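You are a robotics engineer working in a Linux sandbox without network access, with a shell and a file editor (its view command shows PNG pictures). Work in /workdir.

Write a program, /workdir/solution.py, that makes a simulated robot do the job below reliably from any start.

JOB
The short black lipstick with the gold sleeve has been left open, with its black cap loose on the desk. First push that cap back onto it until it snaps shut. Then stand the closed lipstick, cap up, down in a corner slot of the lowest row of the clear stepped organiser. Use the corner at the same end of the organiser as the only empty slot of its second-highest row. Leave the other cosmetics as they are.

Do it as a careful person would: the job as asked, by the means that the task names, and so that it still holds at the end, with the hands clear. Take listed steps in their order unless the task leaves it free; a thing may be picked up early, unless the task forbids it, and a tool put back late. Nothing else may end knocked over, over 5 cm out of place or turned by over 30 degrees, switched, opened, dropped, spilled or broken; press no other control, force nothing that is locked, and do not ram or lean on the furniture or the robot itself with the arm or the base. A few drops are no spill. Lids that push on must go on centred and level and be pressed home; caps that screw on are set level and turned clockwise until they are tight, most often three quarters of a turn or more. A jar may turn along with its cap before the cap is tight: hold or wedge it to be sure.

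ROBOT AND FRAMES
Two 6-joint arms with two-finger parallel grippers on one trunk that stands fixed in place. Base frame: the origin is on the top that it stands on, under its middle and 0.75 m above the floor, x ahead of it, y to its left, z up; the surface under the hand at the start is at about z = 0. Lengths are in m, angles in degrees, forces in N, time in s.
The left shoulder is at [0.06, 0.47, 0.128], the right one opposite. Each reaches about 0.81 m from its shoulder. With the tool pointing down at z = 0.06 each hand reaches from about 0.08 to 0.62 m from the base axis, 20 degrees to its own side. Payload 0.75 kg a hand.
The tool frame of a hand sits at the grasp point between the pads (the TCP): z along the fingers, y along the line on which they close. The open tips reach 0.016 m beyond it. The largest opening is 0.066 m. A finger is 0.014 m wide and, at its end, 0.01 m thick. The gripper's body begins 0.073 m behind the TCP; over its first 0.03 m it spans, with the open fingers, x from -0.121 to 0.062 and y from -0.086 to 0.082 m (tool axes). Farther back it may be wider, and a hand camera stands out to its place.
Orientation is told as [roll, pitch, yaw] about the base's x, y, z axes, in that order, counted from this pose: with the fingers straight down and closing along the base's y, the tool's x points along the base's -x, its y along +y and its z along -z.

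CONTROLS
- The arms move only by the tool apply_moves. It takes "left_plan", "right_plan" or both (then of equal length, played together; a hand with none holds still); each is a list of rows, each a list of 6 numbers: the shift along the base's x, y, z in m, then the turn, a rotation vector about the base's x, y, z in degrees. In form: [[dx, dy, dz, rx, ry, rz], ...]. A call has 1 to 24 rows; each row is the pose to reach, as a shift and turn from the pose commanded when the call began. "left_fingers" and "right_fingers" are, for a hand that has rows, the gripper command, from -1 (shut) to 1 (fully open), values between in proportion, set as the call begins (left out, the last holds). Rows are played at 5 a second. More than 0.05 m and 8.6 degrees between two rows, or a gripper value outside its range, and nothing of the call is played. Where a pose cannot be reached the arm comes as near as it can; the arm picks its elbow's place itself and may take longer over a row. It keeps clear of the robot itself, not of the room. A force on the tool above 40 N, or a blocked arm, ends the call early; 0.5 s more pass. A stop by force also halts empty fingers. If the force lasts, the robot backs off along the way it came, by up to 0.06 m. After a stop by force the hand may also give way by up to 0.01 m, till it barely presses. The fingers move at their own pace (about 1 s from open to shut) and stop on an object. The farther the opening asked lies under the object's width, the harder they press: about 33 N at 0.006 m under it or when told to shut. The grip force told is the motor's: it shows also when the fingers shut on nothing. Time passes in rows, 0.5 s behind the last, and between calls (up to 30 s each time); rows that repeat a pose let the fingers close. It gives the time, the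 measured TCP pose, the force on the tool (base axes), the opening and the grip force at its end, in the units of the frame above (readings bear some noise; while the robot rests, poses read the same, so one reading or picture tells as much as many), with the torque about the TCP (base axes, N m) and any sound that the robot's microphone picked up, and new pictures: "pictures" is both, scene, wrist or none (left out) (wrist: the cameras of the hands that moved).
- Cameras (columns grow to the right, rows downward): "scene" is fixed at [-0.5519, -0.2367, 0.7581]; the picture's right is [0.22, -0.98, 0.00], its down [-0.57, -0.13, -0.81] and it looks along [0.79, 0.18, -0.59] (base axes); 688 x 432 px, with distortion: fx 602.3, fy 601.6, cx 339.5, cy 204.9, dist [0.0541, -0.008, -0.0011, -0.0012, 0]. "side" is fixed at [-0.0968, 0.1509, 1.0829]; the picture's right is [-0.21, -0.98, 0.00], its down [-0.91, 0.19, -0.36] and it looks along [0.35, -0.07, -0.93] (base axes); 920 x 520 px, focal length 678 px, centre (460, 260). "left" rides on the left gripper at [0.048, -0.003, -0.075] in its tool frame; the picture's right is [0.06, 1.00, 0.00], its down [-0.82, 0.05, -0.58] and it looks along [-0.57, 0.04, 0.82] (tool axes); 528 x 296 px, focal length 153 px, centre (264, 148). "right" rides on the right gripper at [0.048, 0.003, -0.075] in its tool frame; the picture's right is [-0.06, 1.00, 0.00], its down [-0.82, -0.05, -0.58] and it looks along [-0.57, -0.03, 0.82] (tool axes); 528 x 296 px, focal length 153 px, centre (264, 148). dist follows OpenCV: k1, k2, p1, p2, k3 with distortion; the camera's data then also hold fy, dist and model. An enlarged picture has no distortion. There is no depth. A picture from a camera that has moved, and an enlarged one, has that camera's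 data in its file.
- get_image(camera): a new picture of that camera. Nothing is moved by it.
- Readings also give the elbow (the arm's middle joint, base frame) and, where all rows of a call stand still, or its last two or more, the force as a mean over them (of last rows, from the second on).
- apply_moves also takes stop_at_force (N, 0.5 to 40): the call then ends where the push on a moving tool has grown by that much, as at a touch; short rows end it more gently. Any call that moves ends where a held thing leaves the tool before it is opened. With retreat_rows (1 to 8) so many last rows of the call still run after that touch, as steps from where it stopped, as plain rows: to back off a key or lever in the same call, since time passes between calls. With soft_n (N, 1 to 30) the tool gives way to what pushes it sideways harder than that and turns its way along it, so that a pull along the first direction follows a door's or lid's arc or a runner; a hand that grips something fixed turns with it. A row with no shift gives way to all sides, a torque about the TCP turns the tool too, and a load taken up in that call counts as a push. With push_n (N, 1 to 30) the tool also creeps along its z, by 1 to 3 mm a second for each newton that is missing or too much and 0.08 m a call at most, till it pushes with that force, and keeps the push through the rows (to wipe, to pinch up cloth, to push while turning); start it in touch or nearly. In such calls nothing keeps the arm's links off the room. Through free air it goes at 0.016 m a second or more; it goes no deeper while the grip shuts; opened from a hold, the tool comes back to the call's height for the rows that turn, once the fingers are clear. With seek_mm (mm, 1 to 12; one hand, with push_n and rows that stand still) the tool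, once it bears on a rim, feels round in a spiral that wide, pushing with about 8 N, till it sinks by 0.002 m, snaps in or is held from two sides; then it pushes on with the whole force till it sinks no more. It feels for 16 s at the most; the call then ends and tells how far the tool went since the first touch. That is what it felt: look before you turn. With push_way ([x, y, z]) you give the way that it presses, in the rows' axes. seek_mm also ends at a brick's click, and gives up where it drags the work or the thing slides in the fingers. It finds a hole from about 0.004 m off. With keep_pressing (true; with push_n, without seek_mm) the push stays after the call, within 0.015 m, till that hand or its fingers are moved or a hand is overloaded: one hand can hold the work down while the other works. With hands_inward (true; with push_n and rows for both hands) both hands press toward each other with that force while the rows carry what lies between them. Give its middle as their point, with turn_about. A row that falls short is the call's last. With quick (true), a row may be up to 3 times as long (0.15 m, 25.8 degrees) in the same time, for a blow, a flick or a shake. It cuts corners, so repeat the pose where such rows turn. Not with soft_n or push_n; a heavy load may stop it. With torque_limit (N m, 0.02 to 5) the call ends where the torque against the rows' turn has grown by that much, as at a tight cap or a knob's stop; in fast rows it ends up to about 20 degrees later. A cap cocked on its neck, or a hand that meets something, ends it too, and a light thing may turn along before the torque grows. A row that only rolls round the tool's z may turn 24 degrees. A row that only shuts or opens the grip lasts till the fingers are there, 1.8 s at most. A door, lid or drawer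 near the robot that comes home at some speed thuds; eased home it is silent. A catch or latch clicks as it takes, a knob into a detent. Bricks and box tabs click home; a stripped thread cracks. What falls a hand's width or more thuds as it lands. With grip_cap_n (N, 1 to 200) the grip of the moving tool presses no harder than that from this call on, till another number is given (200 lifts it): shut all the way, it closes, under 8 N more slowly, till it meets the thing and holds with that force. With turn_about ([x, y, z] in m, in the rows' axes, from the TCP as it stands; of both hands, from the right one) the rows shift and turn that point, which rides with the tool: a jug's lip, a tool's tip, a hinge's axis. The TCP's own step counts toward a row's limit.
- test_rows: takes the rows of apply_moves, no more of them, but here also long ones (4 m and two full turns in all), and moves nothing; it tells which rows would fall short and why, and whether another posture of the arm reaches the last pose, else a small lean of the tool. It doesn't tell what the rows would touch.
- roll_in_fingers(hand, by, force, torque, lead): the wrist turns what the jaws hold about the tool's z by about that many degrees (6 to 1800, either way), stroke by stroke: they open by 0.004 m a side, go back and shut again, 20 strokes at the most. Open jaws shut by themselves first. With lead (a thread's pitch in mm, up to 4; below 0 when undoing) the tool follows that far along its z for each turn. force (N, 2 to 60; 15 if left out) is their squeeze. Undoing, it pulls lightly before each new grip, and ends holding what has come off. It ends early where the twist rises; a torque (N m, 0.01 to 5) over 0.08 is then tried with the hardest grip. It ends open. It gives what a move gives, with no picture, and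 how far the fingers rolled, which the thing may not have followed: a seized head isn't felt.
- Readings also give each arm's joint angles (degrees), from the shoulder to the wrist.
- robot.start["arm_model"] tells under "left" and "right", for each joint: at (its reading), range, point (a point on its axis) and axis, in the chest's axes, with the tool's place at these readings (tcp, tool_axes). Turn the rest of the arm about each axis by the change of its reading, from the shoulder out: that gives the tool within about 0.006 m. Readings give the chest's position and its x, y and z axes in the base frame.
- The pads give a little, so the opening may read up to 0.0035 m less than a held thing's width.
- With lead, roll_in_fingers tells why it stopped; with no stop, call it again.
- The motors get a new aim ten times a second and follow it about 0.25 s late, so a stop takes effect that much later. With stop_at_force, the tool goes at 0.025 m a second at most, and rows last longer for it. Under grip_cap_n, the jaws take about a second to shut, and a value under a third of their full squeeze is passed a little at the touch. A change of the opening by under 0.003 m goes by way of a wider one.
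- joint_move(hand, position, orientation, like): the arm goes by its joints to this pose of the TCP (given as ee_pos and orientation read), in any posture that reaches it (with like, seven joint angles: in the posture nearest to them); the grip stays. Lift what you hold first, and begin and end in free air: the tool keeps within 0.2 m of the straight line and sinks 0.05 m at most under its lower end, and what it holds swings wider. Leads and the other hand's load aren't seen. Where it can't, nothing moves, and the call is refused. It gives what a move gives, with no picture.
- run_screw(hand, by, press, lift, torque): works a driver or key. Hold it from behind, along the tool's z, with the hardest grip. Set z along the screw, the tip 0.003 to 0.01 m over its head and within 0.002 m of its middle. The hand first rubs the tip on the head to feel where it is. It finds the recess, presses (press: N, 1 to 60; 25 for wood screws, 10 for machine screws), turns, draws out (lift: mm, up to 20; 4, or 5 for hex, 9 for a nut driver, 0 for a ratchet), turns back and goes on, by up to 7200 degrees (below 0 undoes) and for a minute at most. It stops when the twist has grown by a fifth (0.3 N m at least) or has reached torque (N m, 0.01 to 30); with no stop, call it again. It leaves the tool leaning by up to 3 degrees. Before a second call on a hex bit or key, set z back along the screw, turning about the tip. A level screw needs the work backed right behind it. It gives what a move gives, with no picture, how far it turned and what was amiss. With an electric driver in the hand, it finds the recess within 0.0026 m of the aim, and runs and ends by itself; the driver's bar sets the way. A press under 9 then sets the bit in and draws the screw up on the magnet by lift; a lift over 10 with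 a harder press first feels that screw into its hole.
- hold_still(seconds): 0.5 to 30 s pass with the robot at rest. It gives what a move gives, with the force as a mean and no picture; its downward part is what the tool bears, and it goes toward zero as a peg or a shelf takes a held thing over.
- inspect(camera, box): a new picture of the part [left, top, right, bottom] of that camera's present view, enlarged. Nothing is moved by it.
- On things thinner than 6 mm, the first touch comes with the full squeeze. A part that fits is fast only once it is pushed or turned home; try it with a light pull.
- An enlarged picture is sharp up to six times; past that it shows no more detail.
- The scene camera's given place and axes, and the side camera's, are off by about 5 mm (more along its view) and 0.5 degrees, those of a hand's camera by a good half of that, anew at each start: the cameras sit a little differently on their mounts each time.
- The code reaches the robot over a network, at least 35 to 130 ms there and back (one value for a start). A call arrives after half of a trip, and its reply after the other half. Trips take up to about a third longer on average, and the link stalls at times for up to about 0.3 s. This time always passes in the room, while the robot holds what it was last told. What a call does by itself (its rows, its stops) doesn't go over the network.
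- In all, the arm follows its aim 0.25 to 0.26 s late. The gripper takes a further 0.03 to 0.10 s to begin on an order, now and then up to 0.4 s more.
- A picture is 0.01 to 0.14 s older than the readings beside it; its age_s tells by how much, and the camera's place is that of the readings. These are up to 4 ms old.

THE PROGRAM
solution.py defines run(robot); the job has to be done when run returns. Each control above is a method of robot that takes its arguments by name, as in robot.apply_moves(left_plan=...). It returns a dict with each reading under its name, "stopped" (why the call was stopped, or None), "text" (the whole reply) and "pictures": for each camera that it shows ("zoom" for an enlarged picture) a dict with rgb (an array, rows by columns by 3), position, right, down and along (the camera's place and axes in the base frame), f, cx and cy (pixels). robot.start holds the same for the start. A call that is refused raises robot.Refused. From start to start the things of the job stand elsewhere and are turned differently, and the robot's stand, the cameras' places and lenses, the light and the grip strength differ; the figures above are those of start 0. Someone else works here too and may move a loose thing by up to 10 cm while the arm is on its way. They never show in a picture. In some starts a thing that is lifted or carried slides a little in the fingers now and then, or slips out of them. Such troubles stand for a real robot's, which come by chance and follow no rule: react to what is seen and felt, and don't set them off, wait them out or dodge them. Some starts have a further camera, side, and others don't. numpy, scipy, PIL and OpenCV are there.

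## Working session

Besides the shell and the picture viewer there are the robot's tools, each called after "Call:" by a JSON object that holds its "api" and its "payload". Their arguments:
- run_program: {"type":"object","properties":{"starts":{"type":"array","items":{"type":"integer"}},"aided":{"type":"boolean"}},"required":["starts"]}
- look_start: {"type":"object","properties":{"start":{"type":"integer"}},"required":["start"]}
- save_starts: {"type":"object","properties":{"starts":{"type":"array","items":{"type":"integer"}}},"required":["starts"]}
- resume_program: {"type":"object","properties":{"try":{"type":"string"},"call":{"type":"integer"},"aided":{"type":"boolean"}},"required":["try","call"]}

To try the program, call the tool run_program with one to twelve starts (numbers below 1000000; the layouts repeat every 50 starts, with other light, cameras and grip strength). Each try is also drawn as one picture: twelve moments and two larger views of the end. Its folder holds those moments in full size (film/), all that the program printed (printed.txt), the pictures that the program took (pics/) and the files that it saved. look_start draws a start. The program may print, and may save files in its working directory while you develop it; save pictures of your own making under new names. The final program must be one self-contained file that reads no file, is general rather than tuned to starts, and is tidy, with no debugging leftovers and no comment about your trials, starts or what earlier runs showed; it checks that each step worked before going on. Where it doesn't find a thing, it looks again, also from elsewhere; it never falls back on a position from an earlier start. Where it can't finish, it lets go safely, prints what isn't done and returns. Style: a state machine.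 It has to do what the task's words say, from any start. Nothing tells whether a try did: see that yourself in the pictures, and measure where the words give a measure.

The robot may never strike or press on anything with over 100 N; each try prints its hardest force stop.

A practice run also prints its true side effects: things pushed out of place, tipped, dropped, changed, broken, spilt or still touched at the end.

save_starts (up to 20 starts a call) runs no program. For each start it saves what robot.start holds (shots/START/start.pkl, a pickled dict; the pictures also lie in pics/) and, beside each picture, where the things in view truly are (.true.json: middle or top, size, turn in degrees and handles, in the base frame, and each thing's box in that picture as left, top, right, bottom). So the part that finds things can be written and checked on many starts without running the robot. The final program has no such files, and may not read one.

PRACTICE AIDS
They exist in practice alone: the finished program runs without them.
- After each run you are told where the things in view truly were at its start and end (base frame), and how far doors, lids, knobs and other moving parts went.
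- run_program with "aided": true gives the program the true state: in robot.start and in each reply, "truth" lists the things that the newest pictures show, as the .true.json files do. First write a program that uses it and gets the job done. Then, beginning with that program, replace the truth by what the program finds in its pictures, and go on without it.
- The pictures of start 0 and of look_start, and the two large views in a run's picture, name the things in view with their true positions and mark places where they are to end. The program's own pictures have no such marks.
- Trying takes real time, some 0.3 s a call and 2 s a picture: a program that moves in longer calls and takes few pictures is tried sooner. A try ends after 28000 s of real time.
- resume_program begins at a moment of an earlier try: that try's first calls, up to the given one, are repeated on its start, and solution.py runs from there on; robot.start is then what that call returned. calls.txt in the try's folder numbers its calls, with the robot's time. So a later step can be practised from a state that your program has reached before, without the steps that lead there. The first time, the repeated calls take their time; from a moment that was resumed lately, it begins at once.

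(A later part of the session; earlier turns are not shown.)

Call:
{"api": "run_program", "payload": {"starts": [324,325,326,327,328,329,330,331,332,333,334,335], "aided": false}}

```text
start 324: the program ran to its end; ended at 115 s after 90 calls; force stops 0; side effects: none; picture: runs/043_start324/film.png
truly, at the start (base frame, m): black lipstick middle [0.088, -0.313, 0.014], turned 71.0 degrees; front row sixth slot top [0.35, -0.23, 0.003], turned -89.0 degrees; canister lid middle [0.494, 0.568, 0.108], turned -30.0 degrees; lamp head middle [0.55, 0.57, 0.153], turned to -0.1 degrees (shut -15.0, open 50.0); brick-red lip gloss wand middle [0.428, -0.23, 0.095], turned -90.0 degrees; white charger cord middle [0.498, 0.516, 0.039]; plastic sticker wallet middle [0.353, 0.424, 0.014], turned -72.0 degrees; pink pearl lip gloss wand middle [0.402, -0.205, 0.077], turned -90.0 degrees; red and white canister middle [0.494, 0.568, 0.056], turned -30.0 degrees; yellow lip gloss wand middle [0.349, -0.332, 0.011], turned -102.0 degrees; yellow lip gloss middle [0.328, -0.328, 0.011], turned -102.0 degrees; dove-topped lip gloss wand middle [0.428, -0.204, 0.093], turned -90.0 degrees; white charger plug middle [0.573, 0.444, 0.087], turned -131.0 degrees; brick-red lip gloss middle [0.428, -0.23, 0.071], turned -90.0 degrees; pale pink flowered lip gloss wand middle [0.354, -0.31, 0.009], turned -101.0 degrees; pale pink flowered lip gloss middle [0.335, -0.306, 0.009], turned -101.0 degrees
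truly, at the end (base frame, m): black lipstick middle [0.35, -0.228, 0.017], turned 62.0 degrees; front row sixth slot top [0.351, -0.23, 0.003], turned -89.0 degrees; canister lid middle [0.494, 0.568, 0.108], turned -30.0 degrees; lamp head middle [0.55, 0.57, 0.153], turned to -0.1 degrees (shut -15.0, open 50.0); white charger cord middle [0.498, 0.516, 0.039]; plastic sticker wallet middle [0.353, 0.424, 0.014], turned -72.0 degrees; red and white canister middle [0.494, 0.568, 0.056], turned -30.0 degrees; white charger plug middle [0.573, 0.444, 0.087], turned -131.0 degrees; purple exercise book middle [0.33, 0.392, 0.01], turned -85.0 degrees; lamp neck middle [0.575, 0.589, 0.101], turned to -0.0 degrees (shut -25.0, open 40.0); colourful sticker magazine middle [0.351, 0.365, 0.006], turned -87.0 degrees; clear jar lid middle [0.584, 0.447, 0.055], turned -90.0 degrees; yellow lip gloss middle [0.328, -0.328, 0.011], turned -102.0 degrees; lower puzzle magazine middle [0.343, 0.369, 0.002], turned -87.0 degrees; yellow lip gloss wand middle [0.349, -0.332, 0.011], turned -102.0 degrees; brick-red lip gloss wand middle [0.429, -0.229, 0.095], turned -90.0 degrees
truly, parts that move: lamp head turns from -15 (shut) to 50 (open) degrees: -0.1 at the start, -0.1 to -0.1 on the way, -0.1 at the end; black lipstick sleeve turns from 0 (shut) to 300 (open) degrees: -0 at the start, -0 to 2.6 on the way, 2.6 at the end; black lipstick bullet slides from 0 (shut) to 14 (open) mm: -0 at the start, -0 to 0.1 on the way, 0.1 at the end; lamp neck turns from -25 (shut) to 40 (open) degrees: -0 at the start, -0 to -0 on the way, -0 at the end
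Done: the lipstick is capped and stands in the corner slot.

start 325: the program ran to its end; ended at 117 s after 87 calls; force stops 0; side effects: none; picture: runs/043_start325/film.png
truly, at the start (base frame, m): black lipstick middle [0.063, -0.17, 0.014], turned -28.0 degrees; front row sixth slot top [0.35, -0.18, 0.003], turned -89.0 degrees; plastic sticker wallet middle [0.353, 0.474, 0.014], turned -72.0 degrees; canister lid middle [0.494, 0.618, 0.108], turned -30.0 degrees; purple exercise book middle [0.33, 0.442, 0.01], turned -85.0 degrees; colourful sticker magazine middle [0.351, 0.415, 0.006], turned -87.0 degrees; white charger cord middle [0.498, 0.566, 0.039]; lower puzzle magazine middle [0.343, 0.419, 0.002], turned -87.0 degrees; lamp head middle [0.55, 0.62, 0.153], turned to -0.1 degrees (shut -15.0, open 50.0); white charger plug middle [0.573, 0.494, 0.087], turned -131.0 degrees; yellow lamb figure middle [0.526, 0.424, 0.026], turned -55.0 degrees; red and white canister middle [0.494, 0.618, 0.056], turned -30.0 degrees; mint pen cap middle [0.566, 0.321, 0.13], turned -59.0 degrees; clear green box lid middle [0.592, 0.434, 0.073], turned to -0.0 degrees (shut 0.0, open 115.0); clear jar lid middle [0.584, 0.497, 0.055], turned -90.0 degrees; round hamster figure middle [0.546, 0.354, 0.048], turned -62.0 degrees
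truly, at the end (base frame, m): black lipstick middle [0.349, -0.18, 0.017], turned -45.0 degrees; front row sixth slot top [0.35, -0.18, 0.003], turned -89.0 degrees; plastic sticker wallet middle [0.353, 0.474, 0.014], turned -72.0 degrees; canister lid middle [0.494, 0.618, 0.108], turned -30.0 degrees; purple exercise book middle [0.33, 0.442, 0.01], turned -85.0 degrees; colourful sticker magazine middle [0.351, 0.415, 0.006], turned -87.0 degrees; lower puzzle magazine middle [0.343, 0.419, 0.002], turned -87.0 degrees; white charger cord middle [0.498, 0.566, 0.039]; lamp head middle [0.55, 0.62, 0.153], turned to -0.1 degrees (shut -15.0, open 50.0); white charger plug middle [0.573, 0.494, 0.087], turned -131.0 degrees; yellow lamb figure middle [0.526, 0.424, 0.026], turned -55.0 degrees; red and white canister middle [0.494, 0.618, 0.056], turned -30.0 degrees; mint pen cap middle [0.566, 0.321, 0.13], turned -59.0 degrees; clear green box lid middle [0.592, 0.434, 0.073], turned to -0.0 degrees (shut 0.0, open 115.0); clear jar lid middle [0.584, 0.497, 0.055], turned -90.0 degrees; round hamster figure middle [0.546, 0.354, 0.048], turned -62.0 degrees
truly, parts that move: lamp head turns from -15 (shut) to 50 (open) degrees: -0.1 at the start, -0.1 to -0.1 on the way, -0.1 at the end; clear green box lid turns from 0 (shut) to 115 (open) degrees: -0 at the start, -0 to -0 on the way, -0 at the end; black lipstick sleeve turns from 0 (shut) to 300 (open) degrees: -0 at the start, -0 to 1.6 on the way, 1.6 at the end; black lipstick bullet slides from 0 (shut) to 14 (open) mm: -0 at the start, -0 to 0.1 on the way, 0.1 at the end
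Done: the lipstick is capped and stands in the corner slot.

start 326: the program ran to its end; ended at 118 s after 85 calls; force stops 0; side effects: none; picture: runs/043_start326/film.png
truly, at the start (base frame, m): black lipstick middle [0.147, -0.259, 0.014], turned 163.0 degrees; front row sixth slot top [0.35, -0.18, 0.003], turned -89.0 degrees; plastic sticker wallet middle [0.353, 0.475, 0.014], turned -72.0 degrees; canister lid middle [0.494, 0.618, 0.108], turned -30.0 degrees; purple exercise book middle [0.33, 0.442, 0.01], turned -85.0 degrees; colourful sticker magazine middle [0.351, 0.415, 0.006], turned -87.0 degrees; white charger cord middle [0.498, 0.567, 0.039]; lower puzzle magazine middle [0.343, 0.419, 0.002], turned -87.0 degrees; lamp head middle [0.55, 0.62, 0.153], turned to -0.1 degrees (shut -15.0, open 50.0); white charger plug middle [0.572, 0.494, 0.087], turned -131.0 degrees; yellow lamb figure middle [0.526, 0.424, 0.026], turned -55.0 degrees; red and white canister middle [0.494, 0.618, 0.056], turned -30.0 degrees; mint pen cap middle [0.566, 0.321, 0.13], turned -59.0 degrees; clear jar lid middle [0.584, 0.497, 0.055], turned -90.0 degrees; clear green box lid middle [0.592, 0.434, 0.073], turned to -0.0 degrees (shut 0.0, open 115.0); round hamster figure middle [0.546, 0.354, 0.048], turned -62.0 degrees
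truly, at the end (base frame, m): black lipstick middle [0.351, -0.18, 0.017], turned 169.0 degrees; front row sixth slot top [0.35, -0.18, 0.003], turned -89.0 degrees; plastic sticker wallet middle [0.353, 0.475, 0.014], turned -72.0 degrees; canister lid middle [0.494, 0.618, 0.108], turned -30.0 degrees; purple exercise book middle [0.33, 0.442, 0.01], turned -85.0 degrees; colourful sticker magazine middle [0.351, 0.415, 0.006], turned -87.0 degrees; white charger cord middle [0.498, 0.567, 0.039]; lower puzzle magazine middle [0.343, 0.419, 0.002], turned -87.0 degrees; lamp head middle [0.55, 0.62, 0.153], turned to -0.1 degrees (shut -15.0, open 50.0); white charger plug middle [0.572, 0.494, 0.087], turned -131.0 degrees; yellow lamb figure middle [0.526, 0.424, 0.026], turned -55.0 degrees; red and white canister middle [0.494, 0.618, 0.056], turned -30.0 degrees; mint pen cap middle [0.566, 0.321, 0.13], turned -59.0 degrees; clear jar lid middle [0.584, 0.497, 0.055], turned -90.0 degrees; clear green box lid middle [0.592, 0.434, 0.073], turned to -0.0 degrees (shut 0.0, open 115.0); round hamster figure middle [0.546, 0.354, 0.048], turned -62.0 degrees
truly, parts that move: lamp head turns from -15 (shut) to 50 (open) degrees: -0.1 at the start, -0.1 to -0.1 on the way, -0.1 at the end; clear green box lid turns from 0 (shut) to 115 (open) degrees: -0 at the start, -0 to -0 on the way, -0 at the end; black lipstick sleeve turns from 0 (shut) to 300 (open) degrees: -0 at the start, -0 to 2.4 on the way, 2.4 at the end; black lipstick bullet slides from 0 (shut) to 14 (open) mm: -0 at the start, -0 to 0.1 on the way, 0.1 at the end
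Done: the lipstick is capped and stands in the corner slot.

start 327: the program ran to its end; ended at 109 s after 80 calls; force stops 0; side effects: none; picture: runs/043_start327/film.png
truly, at the start (base frame, m): black lipstick middle [0.096, -0.28, 0.014], turned 100.0 degrees; front row sixth slot top [0.35, -0.23, 0.003], turned -89.0 degrees; canister lid middle [0.494, 0.568, 0.108], turned -30.0 degrees; lamp head middle [0.55, 0.57, 0.153], turned to -0.1 degrees (shut -15.0, open 50.0); white charger cord middle [0.498, 0.516, 0.039]; plastic sticker wallet middle [0.353, 0.424, 0.014], turned -72.0 degrees; red and white canister middle [0.494, 0.568, 0.056], turned -30.0 degrees; purple exercise book middle [0.33, 0.392, 0.01], turned -85.0 degrees; white charger plug middle [0.573, 0.444, 0.087], turned -131.0 degrees; colourful sticker magazine middle [0.351, 0.365, 0.006], turned -87.0 degrees; lower puzzle magazine middle [0.343, 0.369, 0.002], turned -87.0 degrees; lamp neck middle [0.575, 0.589, 0.101], turned to -0.0 degrees (shut -25.0, open 40.0); clear jar lid middle [0.584, 0.447, 0.055], turned -90.0 degrees; yellow lamb figure middle [0.526, 0.374, 0.026], turned -55.0 degrees; clear green box lid middle [0.592, 0.384, 0.073], turned to -0.0 degrees (shut 0.0, open 115.0); brick-red lip gloss wand middle [0.428, -0.23, 0.095], turned -90.0 degrees
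truly, at the end (base frame, m): black lipstick middle [0.351, -0.229, 0.017], turned 88.0 degrees; front row sixth slot top [0.351, -0.23, 0.003], turned -89.0 degrees; canister lid middle [0.494, 0.568, 0.108], turned -30.0 degrees; lamp head middle [0.55, 0.57, 0.153], turned to -0.1 degrees (shut -15.0, open 50.0); white charger cord middle [0.498, 0.516, 0.039]; plastic sticker wallet middle [0.353, 0.424, 0.014], turned -72.0 degrees; red and white canister middle [0.494, 0.568, 0.056], turned -30.0 degrees; purple exercise book middle [0.33, 0.392, 0.01], turned -85.0 degrees; white charger plug middle [0.573, 0.444, 0.087], turned -131.0 degrees; colourful sticker magazine middle [0.351, 0.365, 0.006], turned -87.0 degrees; lower puzzle magazine middle [0.343, 0.369, 0.002], turned -87.0 degrees; lamp neck middle [0.575, 0.589, 0.101], turned to -0.0 degrees (shut -25.0, open 40.0); clear jar lid middle [0.584, 0.447, 0.055], turned -90.0 degrees; yellow lamb figure middle [0.526, 0.374, 0.026], turned -55.0 degrees; clear green box lid middle [0.592, 0.384, 0.073], turned to -0.0 degrees (shut 0.0, open 115.0); yellow lip gloss middle [0.328, -0.328, 0.011], turned -102.0 degrees
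truly, parts that move: lamp head turns from -15 (shut) to 50 (open) degrees: -0.1 at the start, -0.1 to -0.1 on the way, -0.1 at the end; lamp neck turns from -25 (shut) to 40 (open) degrees: -0 at the start, -0 to -0 on the way, -0 at the end; clear green box lid turns from 0 (shut) to 115 (open) degrees: -0 at the start, -0 to -0 on the way, -0 at the end; black lipstick sleeve turns from 0 (shut) to 300 (open) degrees: -0 at the start, -0 to 3.1 on the way, 3 at the end; black lipstick bullet slides from 0 (shut) to 14 (open) mm: -0 at the start, -0 to 0.1 on the way, 0.1 at the end
Done: the lipstick is capped and stands in the corner slot.

start 328: the program ran to its end; ended at 113 s after 83 calls; force stops 0; side effects: none; picture: runs/043_start328/film.png
truly, at the start (base frame, m): black lipstick middle [0.041, -0.171, 0.014], turned 180.0 degrees; front row sixth slot top [0.35, -0.18, 0.003], turned -89.0 degrees; canister lid middle [0.494, 0.618, 0.108], turned -30.0 degrees; lamp head middle [0.55, 0.62, 0.153], turned to -0.1 degrees (shut -15.0, open 50.0); plastic sticker wallet middle [0.353, 0.474, 0.014], turned -72.0 degrees; white charger plug middle [0.573, 0.494, 0.087], turned -131.0 degrees; sweet tub lid middle [0.451, -0.58, 0.109], turned -128.0 degrees; purple exercise book middle [0.33, 0.442, 0.01], turned -85.0 degrees; white charger cord middle [0.498, 0.566, 0.039]; colourful sticker magazine middle [0.351, 0.415, 0.006], turned -87.0 degrees; mint pen cap middle [0.566, 0.321, 0.13], turned -59.0 degrees; cream jar lid middle [0.298, -0.573, 0.05], turned -115.0 degrees; lower puzzle magazine middle [0.343, 0.419, 0.002], turned -87.0 degrees; powder compact lid middle [0.4, -0.516, 0.025], turned to 0.1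 degrees (shut 0.0, open 100.0); powder compact catch middle [0.378, -0.497, 0.01], slid to -0.0 (shut 0.0, open 0.002); yellow lamb figure middle [0.526, 0.424, 0.026], turned -55.0 degrees
truly, at the end (base frame, m): black lipstick middle [0.349, -0.18, 0.017], turned 153.0 degrees; front row sixth slot top [0.35, -0.18, 0.003], turned -89.0 degrees; canister lid middle [0.494, 0.618, 0.108], turned -30.0 degrees; lamp head middle [0.55, 0.62, 0.153], turned to -0.1 degrees (shut -15.0, open 50.0); plastic sticker wallet middle [0.353, 0.474, 0.014], turned -72.0 degrees; white charger plug middle [0.573, 0.494, 0.087], turned -131.0 degrees; purple exercise book middle [0.33, 0.442, 0.01], turned -85.0 degrees; cream jar lid middle [0.298, -0.573, 0.05], turned -115.0 degrees; white charger cord middle [0.498, 0.566, 0.039]; colourful sticker magazine middle [0.351, 0.415, 0.006], turned -87.0 degrees; mint pen cap middle [0.566, 0.321, 0.13], turned -59.0 degrees; lower puzzle magazine middle [0.343, 0.419, 0.002], turned -87.0 degrees; sweet tub lid middle [0.451, -0.58, 0.109], turned -128.0 degrees; yellow lamb figure middle [0.526, 0.424, 0.026], turned -55.0 degrees; powder compact catch middle [0.378, -0.497, 0.01], slid to -0.0 (shut 0.0, open 0.002); powder compact lid middle [0.4, -0.516, 0.025], turned to 0.1 degrees (shut 0.0, open 100.0)
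truly, parts that move: lamp head turns from -15 (shut) to 50 (open) degrees: -0.1 at the start, -0.1 to -0.1 on the way, -0.1 at the end; powder compact lid turns from 0 (shut) to 100 (open) degrees: 0.1 at the start, 0.1 to 0.1 on the way, 0.1 at the end; powder compact catch slides from 0 (shut) to 2 (open) mm: -0 at the start, -0 to -0 on the way, -0 at the end; black lipstick sleeve turns from 0 (shut) to 300 (open) degrees: -0 at the start, -0 to 1.4 on the way, 1.4 at the end; black lipstick bullet slides from 0 (shut) to 14 (open) mm: -0 at the start, -0 to 0.1 on the way, 0.1 at the end
Done: the lipstick is capped and stands in the corner slot.

start 329: the program ran to its end; ended at 127 s after 87 calls; force stops 0; side effects: none; picture: runs/043_start329/film.png
truly, at the start (base frame, m): black lipstick middle [0.114, -0.13, 0.014], turned 154.0 degrees; front row sixth slot top [0.35, -0.18, 0.003], turned -89.0 degrees; plastic sticker wallet middle [0.353, 0.475, 0.014], turned -72.0 degrees; canister lid middle [0.494, 0.618, 0.108], turned -30.0 degrees; purple exercise book middle [0.33, 0.442, 0.01], turned -85.0 degrees; colourful sticker magazine middle [0.351, 0.415, 0.006], turned -87.0 degrees; lower puzzle magazine middle [0.343, 0.419, 0.002], turned -87.0 degrees; white charger cord middle [0.498, 0.567, 0.039]; white charger plug middle [0.572, 0.494, 0.087], turned -131.0 degrees; lamp head middle [0.55, 0.62, 0.153], turned to -0.1 degrees (shut -15.0, open 50.0); yellow lamb figure middle [0.526, 0.424, 0.026], turned -55.0 degrees; red and white canister middle [0.494, 0.618, 0.056], turned -30.0 degrees; mint pen cap middle [0.566, 0.321, 0.13], turned -59.0 degrees; clear green box lid middle [0.592, 0.434,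 0.073], turned to -0.0 degrees (shut 0.0, open 115.0); clear jar lid middle [0.584, 0.497, 0.055], turned -90.0 degrees; round hamster figure middle [0.546, 0.354, 0.048], turned -62.0 degrees
truly, at the end (base frame, m): black lipstick middle [0.35, -0.18, 0.017], turned 149.0 degrees; front row sixth slot top [0.35, -0.18, 0.003], turned -89.0 degrees; plastic sticker wallet middle [0.353, 0.475, 0.014], turned -72.0 degrees; canister lid middle [0.494, 0.618, 0.108], turned -30.0 degrees; purple exercise book middle [0.33, 0.442, 0.01], turned -85.0 degrees; colourful sticker magazine middle [0.351, 0.415, 0.006], turned -87.0 degrees; lower puzzle magazine middle [0.343, 0.419, 0.002], turned -87.0 degrees; white charger cord middle [0.498, 0.567, 0.039]; white charger plug middle [0.572, 0.494, 0.087], turned -131.0 degrees; lamp head middle [0.55, 0.62, 0.153], turned to -0.1 degrees (shut -15.0, open 50.0); yellow lamb figure middle [0.526, 0.424, 0.026], turned -55.0 degrees; red and white canister middle [0.494, 0.618, 0.056], turned -30.0 degrees; mint pen cap middle [0.566, 0.321, 0.13], turned -59.0 degrees; clear green box lid middle [0.592, 0.434, 0.073], turned to -0.0 degrees (shut 0.0, open 115.0); clear jar lid middle [0.584, 0.497, 0.055], turned -90.0 degrees; round hamster figure middle [0.546, 0.354, 0.048], turned -62.0 degrees
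truly, parts that move: lamp head turns from -15 (shut) to 50 (open) degrees: -0.1 at the start, -0.1 to -0.1 on the way, -0.1 at the end; clear green box lid turns from 0 (shut) to 115 (open) degrees: -0 at the start, -0 to -0 on the way, -0 at the end; black lipstick sleeve turns from 0 (shut) to 300 (open) degrees: -0 at the start, -0 to 0.5 on the way, 0.4 at the end; black lipstick bullet slides from 0 (shut) to 14 (open) mm: -0 at the start, -0 to -0 on the way, 0 at the end
Done: the lipstick is capped and stands in the corner slot.

start 330: the program ran to its end; ended at 115 s after 86 calls; force stops 0; side effects: none; picture: runs/043_start330/film.png
truly, at the start (base frame, m): black lipstick middle [0.0, -0.21, 0.014], turned 57.0 degrees; front row sixth slot top [0.3, -0.23, 0.003], turned -89.0 degrees; canister lid middle [0.444, 0.568, 0.108], turned -30.0 degrees; lamp head middle [0.5, 0.57, 0.153], turned to -0.1 degrees (shut -15.0, open 50.0); white charger plug middle [0.522, 0.444, 0.087], turned -131.0 degrees; white charger cord middle [0.448, 0.517, 0.039]; black sunglasses middle [0.498, -0.481, 0.094], turned -98.0 degrees; red and white canister middle [0.444, 0.568, 0.056], turned -30.0 degrees; small wire sunglasses middle [0.478, -0.431, 0.065], turned -90.0 degrees; lamp neck middle [0.525, 0.589, 0.101], turned to -0.0 degrees (shut -25.0, open 40.0); clear jar lid middle [0.534, 0.447, 0.055], turned -90.0 degrees; lamp button middle [0.499, 0.528, 0.041], slid to -0.0 (shut 0.0, open 0.002); grey-blue glasses sleeve middle [0.544, -0.445, 0.122], turned -90.0 degrees; clear green box lid middle [0.542, 0.384, 0.073], turned to -0.0 degrees (shut 0.0, open 115.0); green mouse mat middle [0.362, -0.463, 0.001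], turned -93.0 degrees; plastic sticker wallet middle [0.303, 0.425, 0.014], turned -72.0 degrees
truly, at the end (base frame, m): black lipstick middle [0.302, -0.228, 0.017], turned 23.0 degrees; front row sixth slot top [0.301, -0.229, 0.003], turned -89.0 degrees; canister lid middle [0.444, 0.568, 0.108], turned -30.0 degrees; lamp head middle [0.5, 0.57, 0.153], turned to -0.1 degrees (shut -15.0, open 50.0); white charger plug middle [0.522, 0.444, 0.087], turned -131.0 degrees; white charger cord middle [0.448, 0.517, 0.039]; red and white canister middle [0.444, 0.568, 0.056], turned -30.0 degrees; lamp neck middle [0.525, 0.589, 0.101], turned to -0.0 degrees (shut -25.0, open 40.0); clear jar lid middle [0.534, 0.447, 0.055], turned -90.0 degrees; lamp button middle [0.499, 0.528, 0.041], slid to -0.0 (shut 0.0, open 0.002); clear green box lid middle [0.542, 0.384, 0.073], turned to -0.0 degrees (shut 0.0, open 115.0); plastic sticker wallet middle [0.303, 0.425, 0.014], turned -72.0 degrees; yellow lamb figure middle [0.476, 0.374, 0.026], turned -55.0 degrees; clear plastic jar middle [0.534, 0.447, 0.029], turned -90.0 degrees; burger desk lamp middle [0.517, 0.54, 0.021], turned -90.0 degrees; brick-red lip gloss wand middle [0.379, -0.229, 0.095], turned -90.0 degrees
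truly, parts that move: lamp head turns from -15 (shut) to 50 (open) degrees: -0.1 at the start, -0.1 to -0.1 on the way, -0.1 at the end; lamp neck turns from -25 (shut) to 40 (open) degrees: -0 at the start, -0 to -0 on the way, -0 at the end; lamp button slides from 0 (shut) to 2 (open) mm: -0 at the start, -0 to -0 on the way, -0 at the end; clear green box lid turns from 0 (shut) to 115 (open) degrees: -0 at the start, -0 to -0 on the way, -0 at the end; black lipstick sleeve turns from 0 (shut) to 300 (open) degrees: -0 at the start, -0 to 1.8 on the way, 1.7 at the end; black lipstick bullet slides from 0 (shut) to 14 (open) mm: -0 at the start, -0 to 0.1 on the way, 0.1 at the end
Done: the lipstick is capped and stands in the corner slot.

start 331: the program ran to its end; ended at 115 s after 81 calls; force stops 0; side effects: none; picture: runs/043_start331/film.png
truly, at the start (base frame, m): black lipstick middle [0.006, -0.217, 0.014], turned -100.0 degrees; front row sixth slot top [0.3, -0.23, 0.003], turned -89.0 degrees; canister lid middle [0.444, 0.568, 0.108], turned -30.0 degrees; lamp head middle [0.5, 0.57, 0.153], turned to -0.1 degrees (shut -15.0, open 50.0); white charger cord middle [0.448, 0.517, 0.039]; white charger plug middle [0.522, 0.444, 0.087], turned -131.0 degrees; red and white canister middle [0.444, 0.568, 0.056], turned -30.0 degrees; lamp button middle [0.499, 0.528, 0.041], slid to -0.0 (shut 0.0, open 0.002); clear jar lid middle [0.534, 0.447, 0.055], turned -90.0 degrees; lamp neck middle [0.525, 0.589, 0.101], turned to -0.0 degrees (shut -25.0, open 40.0); clear green box lid middle [0.542, 0.384, 0.073], turned to -0.0 degrees (shut 0.0, open 115.0); plastic sticker wallet middle [0.303, 0.425, 0.014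], turned -72.0 degrees; yellow lamb figure middle [0.476, 0.374, 0.026], turned -55.0 degrees; clear plastic jar middle [0.534, 0.447, 0.029], turned -90.0 degrees; burger desk lamp middle [0.517, 0.54, 0.021], turned -90.0 degrees; brick-red lip gloss wand middle [0.378, -0.23, 0.095], turned -90.0 degrees
truly, at the end (base frame, m): black lipstick middle [0.299, -0.23, 0.017], turned -135.0 degrees; front row sixth slot top [0.3, -0.23, 0.003], turned -89.0 degrees; canister lid middle [0.444, 0.568, 0.108], turned -30.0 degrees; lamp head middle [0.5, 0.57, 0.153], turned to -0.1 degrees (shut -15.0, open 50.0); white charger cord middle [0.448, 0.517, 0.039]; white charger plug middle [0.522, 0.444, 0.087], turned -131.0 degrees; red and white canister middle [0.444, 0.568, 0.056], turned -30.0 degrees; lamp button middle [0.499, 0.528, 0.041], slid to -0.0 (shut 0.0, open 0.002); clear jar lid middle [0.534, 0.447, 0.055], turned -90.0 degrees; lamp neck middle [0.525, 0.589, 0.101], turned to -0.0 degrees (shut -25.0, open 40.0); clear green box lid middle [0.542, 0.384, 0.073], turned to -0.0 degrees (shut 0.0, open 115.0); plastic sticker wallet middle [0.303, 0.425, 0.014], turned -72.0 degrees; yellow lamb figure middle [0.476, 0.374, 0.026], turned -55.0 degrees; clear plastic jar middle [0.534, 0.447, 0.029], turned -90.0 degrees; burger desk lamp middle [0.517, 0.54, 0.021], turned -90.0 degrees; purple exercise book middle [0.28, 0.392, 0.01], turned -85.0 degrees
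truly, parts that move: lamp head turns from -15 (shut) to 50 (open) degrees: -0.1 at the start, -0.1 to -0.1 on the way, -0.1 at the end; lamp button slides from 0 (shut) to 2 (open) mm: -0 at the start, -0 to -0 on the way, -0 at the end; lamp neck turns from -25 (shut) to 40 (open) degrees: -0 at the start, -0 to -0 on the way, -0 at the end; clear green box lid turns from 0 (shut) to 115 (open) degrees: -0 at the start, -0 to -0 on the way, -0 at the end; black lipstick sleeve turns from 0 (shut) to 300 (open) degrees: -0 at the start, -0 to 0.3 on the way, -0 at the end; black lipstick bullet slides from 0 (shut) to 14 (open) mm: -0 at the start, -0 to -0 on the way, -0 at the end
Done: the lipstick is capped and stands in the corner slot.

start 332: the program ran to its end; ended at 118 s after 84 calls; force stops 0; side effects: none; picture: runs/043_start332/film.png
truly, at the start (base frame, m): black lipstick middle [0.034, -0.18, 0.014], turned 44.0 degrees; front row sixth slot top [0.35, -0.18, 0.003], turned -89.0 degrees; canister lid middle [0.494, 0.618, 0.108], turned -30.0 degrees; lamp head middle [0.55, 0.62, 0.153], turned to -0.1 degrees (shut -15.0, open 50.0); plastic sticker wallet middle [0.353, 0.474, 0.014], turned -72.0 degrees; white charger plug middle [0.573, 0.494, 0.087], turned -131.0 degrees; purple exercise book middle [0.33, 0.442, 0.01], turned -85.0 degrees; white charger cord middle [0.498, 0.566, 0.039]; mint pen cap middle [0.566, 0.321, 0.13], turned -59.0 degrees; colourful sticker magazine middle [0.351, 0.415, 0.006], turned -87.0 degrees; lower puzzle magazine middle [0.343, 0.419, 0.002], turned -87.0 degrees; short black pen cap middle [0.581, 0.325, 0.123], turned -58.0 degrees; yellow lamb figure middle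 [0.526, 0.424, 0.026], turned -55.0 degrees; green-capped pen cap middle [0.552, 0.292, 0.123], turned -59.0 degrees; clear green box lid middle [0.592, 0.434, 0.073], turned to -0.0 degrees (shut 0.0, open 115.0); red and white canister middle [0.494, 0.618, 0.056], turned -30.0 degrees
truly, at the end (base frame, m): black lipstick middle [0.35, -0.181, 0.017], turned 17.0 degrees; front row sixth slot top [0.35, -0.18, 0.003], turned -89.0 degrees; canister lid middle [0.494, 0.618, 0.108], turned -30.0 degrees; lamp head middle [0.55, 0.62, 0.153], turned to -0.1 degrees (shut -15.0, open 50.0); plastic sticker wallet middle [0.353, 0.474, 0.014], turned -72.0 degrees; cream jar lid middle [0.298, -0.573, 0.05], turned -115.0 degrees; white charger plug middle [0.573, 0.494, 0.087], turned -131.0 degrees; purple exercise book middle [0.33, 0.442, 0.01], turned -85.0 degrees; white charger cord middle [0.498, 0.566, 0.039]; mint pen cap middle [0.566, 0.321, 0.13], turned -59.0 degrees; colourful sticker magazine middle [0.351, 0.415, 0.006], turned -87.0 degrees; sweet tub lid middle [0.451, -0.58, 0.109], turned -128.0 degrees; lower puzzle magazine middle [0.343, 0.419, 0.002], turned -87.0 degrees; powder compact catch middle [0.378, -0.497, 0.01], slid to -0.0 (shut 0.0, open 0.002); powder compact lid middle [0.4, -0.516, 0.025], turned to 0.1 degrees (shut 0.0, open 100.0); short black pen cap middle [0.581, 0.325, 0.123], turned -58.0 degrees
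truly, parts that move: lamp head turns from -15 (shut) to 50 (open) degrees: -0.1 at the start, -0.1 to -0.1 on the way, -0.1 at the end; clear green box lid turns from 0 (shut) to 115 (open) degrees: -0 at the start, -0 to -0 on the way, -0 at the end; black lipstick sleeve turns from 0 (shut) to 300 (open) degrees: -0 at the start, -0 to 0.1 on the way, -0 at the end; black lipstick bullet slides from 0 (shut) to 14 (open) mm: -0 at the start, -0 to -0 on the way, -0 at the end; powder compact lid turns from 0 (shut) to 100 (open) degrees: 0.1 at the start, 0.1 to 0.1 on the way, 0.1 at the end; powder compact catch slides from 0 (shut) to 2 (open) mm: -0 at the start, -0 to -0 on the way, -0 at the end
Done: the lipstick is capped and stands in the corner slot.

start 333: the program ran to its end; ended at 133 s after 93 calls; force stops 0; side effects: none; picture: runs/043_start333/film.png
truly, at the start (base frame, m): black lipstick middle [0.058, -0.227, 0.014], turned -119.0 degrees; front row sixth slot top [0.35, -0.18, 0.003], turned -89.0 degrees; square dusty pink lip gloss wand middle [0.401, -0.051, 0.079], turned -90.0 degrees; beige square lip gloss wand middle [0.427, -0.05, 0.103], turned -90.0 degrees; square mauve-pink lip gloss wand middle [0.401, -0.076, 0.078], turned -90.0 degrees; plum lip gloss wand middle [0.427, -0.072, 0.103], turned -90.0 degrees; black-capped rosewood lip gloss wand middle [0.401, -0.105, 0.078], turned -90.0 degrees; dark teal lip gloss wand middle [0.427, -0.097, 0.103], turned -90.0 degrees; lilac lip gloss wand middle [0.268, -0.033, 0.009], turned -6.0 degrees; coral lip gloss wand middle [0.299, -0.044, 0.007], turned 4.0 degrees; square dusty pink lip gloss middle [0.401, -0.051, 0.054], turned -90.0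 degrees; red and white lipstick middle [0.237, -0.031, 0.01], turned 174.0 degrees; beige square lip gloss middle [0.427, -0.05, 0.074], turned -90.0 degrees; lilac lip gloss middle [0.266, -0.055, 0.008], turned -6.0 degrees; black-capped terracotta lip gloss wand middle [0.402, -0.131, 0.078], turned -90.0 degrees; square mauve-pink lip gloss middle [0.401, -0.076, 0.054], turned -90.0 degrees
truly, at the end (base frame, m): black lipstick middle [0.351, -0.179, 0.017], turned -140.0 degrees; front row sixth slot top [0.351, -0.18, 0.003], turned -89.0 degrees; cream jar lid middle [0.298, -0.573, 0.05], turned -115.0 degrees; purple exercise book middle [0.33, 0.442, 0.01], turned -85.0 degrees; plastic sticker wallet middle [0.353, 0.475, 0.014], turned -72.0 degrees; sweet tub lid middle [0.451, -0.58, 0.109], turned -128.0 degrees; colourful sticker magazine middle [0.351, 0.415, 0.006], turned -87.0 degrees; lower puzzle magazine middle [0.343, 0.419, 0.002], turned -87.0 degrees; powder compact catch middle [0.378, -0.496, 0.01], slid to -0.0 (shut 0.0, open 0.002); powder compact lid middle [0.4, -0.516, 0.025], turned to 0.1 degrees (shut 0.0, open 100.0); green mouse mat middle [0.412, -0.413, 0.001], turned -93.0 degrees; white cream jar middle [0.298, -0.573, 0.027], turned -115.0 degrees; yellow lip gloss middle [0.328, -0.278, 0.011], turned -102.0 degrees; pink piglet powder compact middle [0.4, -0.516, 0.008], turned -132.0 degrees; yellow lip gloss wand middle [0.349, -0.282, 0.011], turned -102.0 degrees; black sunglasses middle [0.548, -0.431, 0.094], turned -98.0 degrees
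truly, parts that move: powder compact lid turns from 0 (shut) to 100 (open) degrees: 0.1 at the start, 0.1 to 0.1 on the way, 0.1 at the end; powder compact catch slides from 0 (shut) to 2 (open) mm: -0 at the start, -0 to -0 on the way, -0 at the end; black lipstick sleeve turns from 0 (shut) to 300 (open) degrees: -0 at the start, -0 to 2.7 on the way, 2.6 at the end; black lipstick bullet slides from 0 (shut) to 14 (open) mm: -0 at the start, -0 to 0.1 on the way, 0.1 at the end
Done: the lipstick is capped and stands in the corner slot.

start 334: the program ran to its end; ended at 111 s after 80 calls; force stops 0; side effects: none; picture: runs/043_start334/film.png
truly, at the start (base frame, m): black lipstick middle [0.133, -0.146, 0.014], turned 104.0 degrees; front row sixth slot top [0.35, -0.18, 0.003], turned -89.0 degrees; canister lid middle [0.494, 0.618, 0.108], turned -30.0 degrees; plastic sticker wallet middle [0.353, 0.474, 0.014], turned -72.0 degrees; lamp head middle [0.55, 0.62, 0.153], turned to -0.1 degrees (shut -15.0, open 50.0); purple exercise book middle [0.33, 0.442, 0.01], turned -85.0 degrees; white charger plug middle [0.573, 0.494, 0.087], turned -131.0 degrees; colourful sticker magazine middle [0.351, 0.415, 0.006], turned -87.0 degrees; white charger cord middle [0.498, 0.566, 0.039]; sweet tub lid middle [0.451, -0.58, 0.109], turned -128.0 degrees; lower puzzle magazine middle [0.343, 0.419, 0.002], turned -87.0 degrees; mint pen cap middle [0.566, 0.321, 0.13], turned -59.0 degrees; powder compact lid middle [0.4, -0.516, 0.025], turned to 0.1 degrees (shut 0.0, open 100.0); black sunglasses middle [0.548, -0.431, 0.094], turned -98.0 degrees; green mouse mat middle [0.412, -0.414, 0.001], turned -93.0 degrees; powder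 compact catch middle [0.378, -0.497, 0.01], slid to -0.0 (shut 0.0, open 0.002)
truly, at the end (base frame, m): black lipstick middle [0.349, -0.18, 0.017], turned 89.0 degrees; front row sixth slot top [0.35, -0.18, 0.003], turned -89.0 degrees; canister lid middle [0.494, 0.618, 0.108], turned -30.0 degrees; plastic sticker wallet middle [0.353, 0.474, 0.014], turned -72.0 degrees; lamp head middle [0.55, 0.62, 0.153], turned to -0.1 degrees (shut -15.0, open 50.0); purple exercise book middle [0.33, 0.442, 0.01], turned -85.0 degrees; white charger plug middle [0.573, 0.494, 0.087], turned -131.0 degrees; colourful sticker magazine middle [0.351, 0.415, 0.006], turned -87.0 degrees; white charger cord middle [0.498, 0.566, 0.039]; lower puzzle magazine middle [0.343, 0.419, 0.002], turned -87.0 degrees; mint pen cap middle [0.566, 0.321, 0.13], turned -59.0 degrees; cream jar lid middle [0.298, -0.573, 0.05], turned -115.0 degrees; yellow lamb figure middle [0.526, 0.424, 0.026], turned -55.0 degrees; clear green box lid middle [0.592, 0.434, 0.073], turned to -0.0 degrees (shut 0.0, open 115.0); short black pen cap middle [0.581, 0.325, 0.123], turned -58.0 degrees; sweet tub lid middle [0.451, -0.58, 0.109], turned -128.0 degrees
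truly, parts that move: lamp head turns from -15 (shut) to 50 (open) degrees: -0.1 at the start, -0.1 to -0.1 on the way, -0.1 at the end; powder compact lid turns from 0 (shut) to 100 (open) degrees: 0.1 at the start, 0.1 to 0.1 on the way, 0.1 at the end; powder compact catch slides from 0 (shut) to 2 (open) mm: -0 at the start, -0 to -0 on the way, -0 at the end; black lipstick sleeve turns from 0 (shut) to 300 (open) degrees: -0 at the start, -0 to 0.3 on the way, -0 at the end; black lipstick bullet slides from 0 (shut) to 14 (open) mm: -0 at the start, -0 to -0 on the way, -0 at the end; clear green box lid turns from 0 (shut) to 115 (open) degrees: -0 at the start, -0 to -0 on the way, -0 at the end
Done: the lipstick is capped and stands in the corner slot.

start 335: the program ran to its end; ended at 144 s after 131 calls; force stops 0; side effects: none; picture: runs/043_start335/film.png
truly, at the start (base frame, m): black lipstick middle [0.004, -0.143, 0.014], turned 127.0 degrees; front row sixth slot top [0.3, -0.18, 0.003], turned -89.0 degrees; canister lid middle [0.444, 0.618, 0.108], turned -30.0 degrees; white charger plug middle [0.523, 0.494, 0.087], turned -131.0 degrees; lamp head middle [0.5, 0.62, 0.153], turned to -0.1 degrees (shut -15.0, open 50.0); white charger cord middle [0.448, 0.566, 0.039]; clear green box lid middle [0.542, 0.434, 0.073], turned to -0.0 degrees (shut 0.0, open 115.0); yellow lamb figure middle [0.476, 0.424, 0.026], turned -55.0 degrees; clear jar lid middle [0.534, 0.497, 0.055], turned -90.0 degrees; mint pen cap middle [0.516, 0.321, 0.13], turned -59.0 degrees; sweet tub lid middle [0.401, -0.58, 0.109], turned -128.0 degrees; plastic sticker wallet middle [0.303, 0.474, 0.014], turned -72.0 degrees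; black sunglasses middle [0.498, -0.431, 0.094], turned -98.0 degrees; short black pen cap middle [0.531, 0.325, 0.123], turned -58.0 degrees; red and white canister middle [0.444, 0.618, 0.056], turned -30.0 degrees; round hamster figure middle [0.496, 0.354, 0.048], turned -62.0 degrees
truly, at the end (base frame, m): black lipstick middle [0.301, -0.179, 0.017], turned 93.0 degrees; front row sixth slot top [0.3, -0.18, 0.003], turned -89.0 degrees; canister lid middle [0.444, 0.618, 0.108], turned -30.0 degrees; white charger plug middle [0.523, 0.494, 0.087], turned -131.0 degrees; lamp head middle [0.5, 0.62, 0.153], turned to -0.1 degrees (shut -15.0, open 50.0); white charger cord middle [0.448, 0.566, 0.039]; clear green box lid middle [0.542, 0.434, 0.073], turned to -0.0 degrees (shut 0.0, open 115.0); yellow lamb figure middle [0.476, 0.424, 0.026], turned -55.0 degrees; clear jar lid middle [0.534, 0.497, 0.055], turned -90.0 degrees; mint pen cap middle [0.516, 0.321, 0.13], turned -59.0 degrees; plastic sticker wallet middle [0.303, 0.474, 0.014], turned -72.0 degrees; short black pen cap middle [0.531, 0.325, 0.123], turned -58.0 degrees; red and white canister middle [0.444, 0.618, 0.056], turned -30.0 degrees; round hamster figure middle [0.496, 0.354, 0.048], turned -62.0 degrees; green-capped pen cap middle [0.502, 0.292, 0.123], turned -59.0 degrees; colourful sticker magazine middle [0.301, 0.415, 0.006], turned -87.0 degrees
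truly, parts that move: lamp head turns from -15 (shut) to 50 (open) degrees: -0.1 at the start, -0.1 to -0.1 on the way, -0.1 at the end; clear green box lid turns from 0 (shut) to 115 (open) degrees: -0 at the start, -0 to -0 on the way, -0 at the end; black lipstick sleeve turns from 0 (shut) to 300 (open) degrees: -0 at the start, -0 to 1.2 on the way, 1.2 at the end; black lipstick bullet slides from 0 (shut) to 14 (open) mm: -0 at the start, -0 to 0.1 on the way, 0.1 at the end
Done: the lipstick is capped and stands in the corner slot.
```

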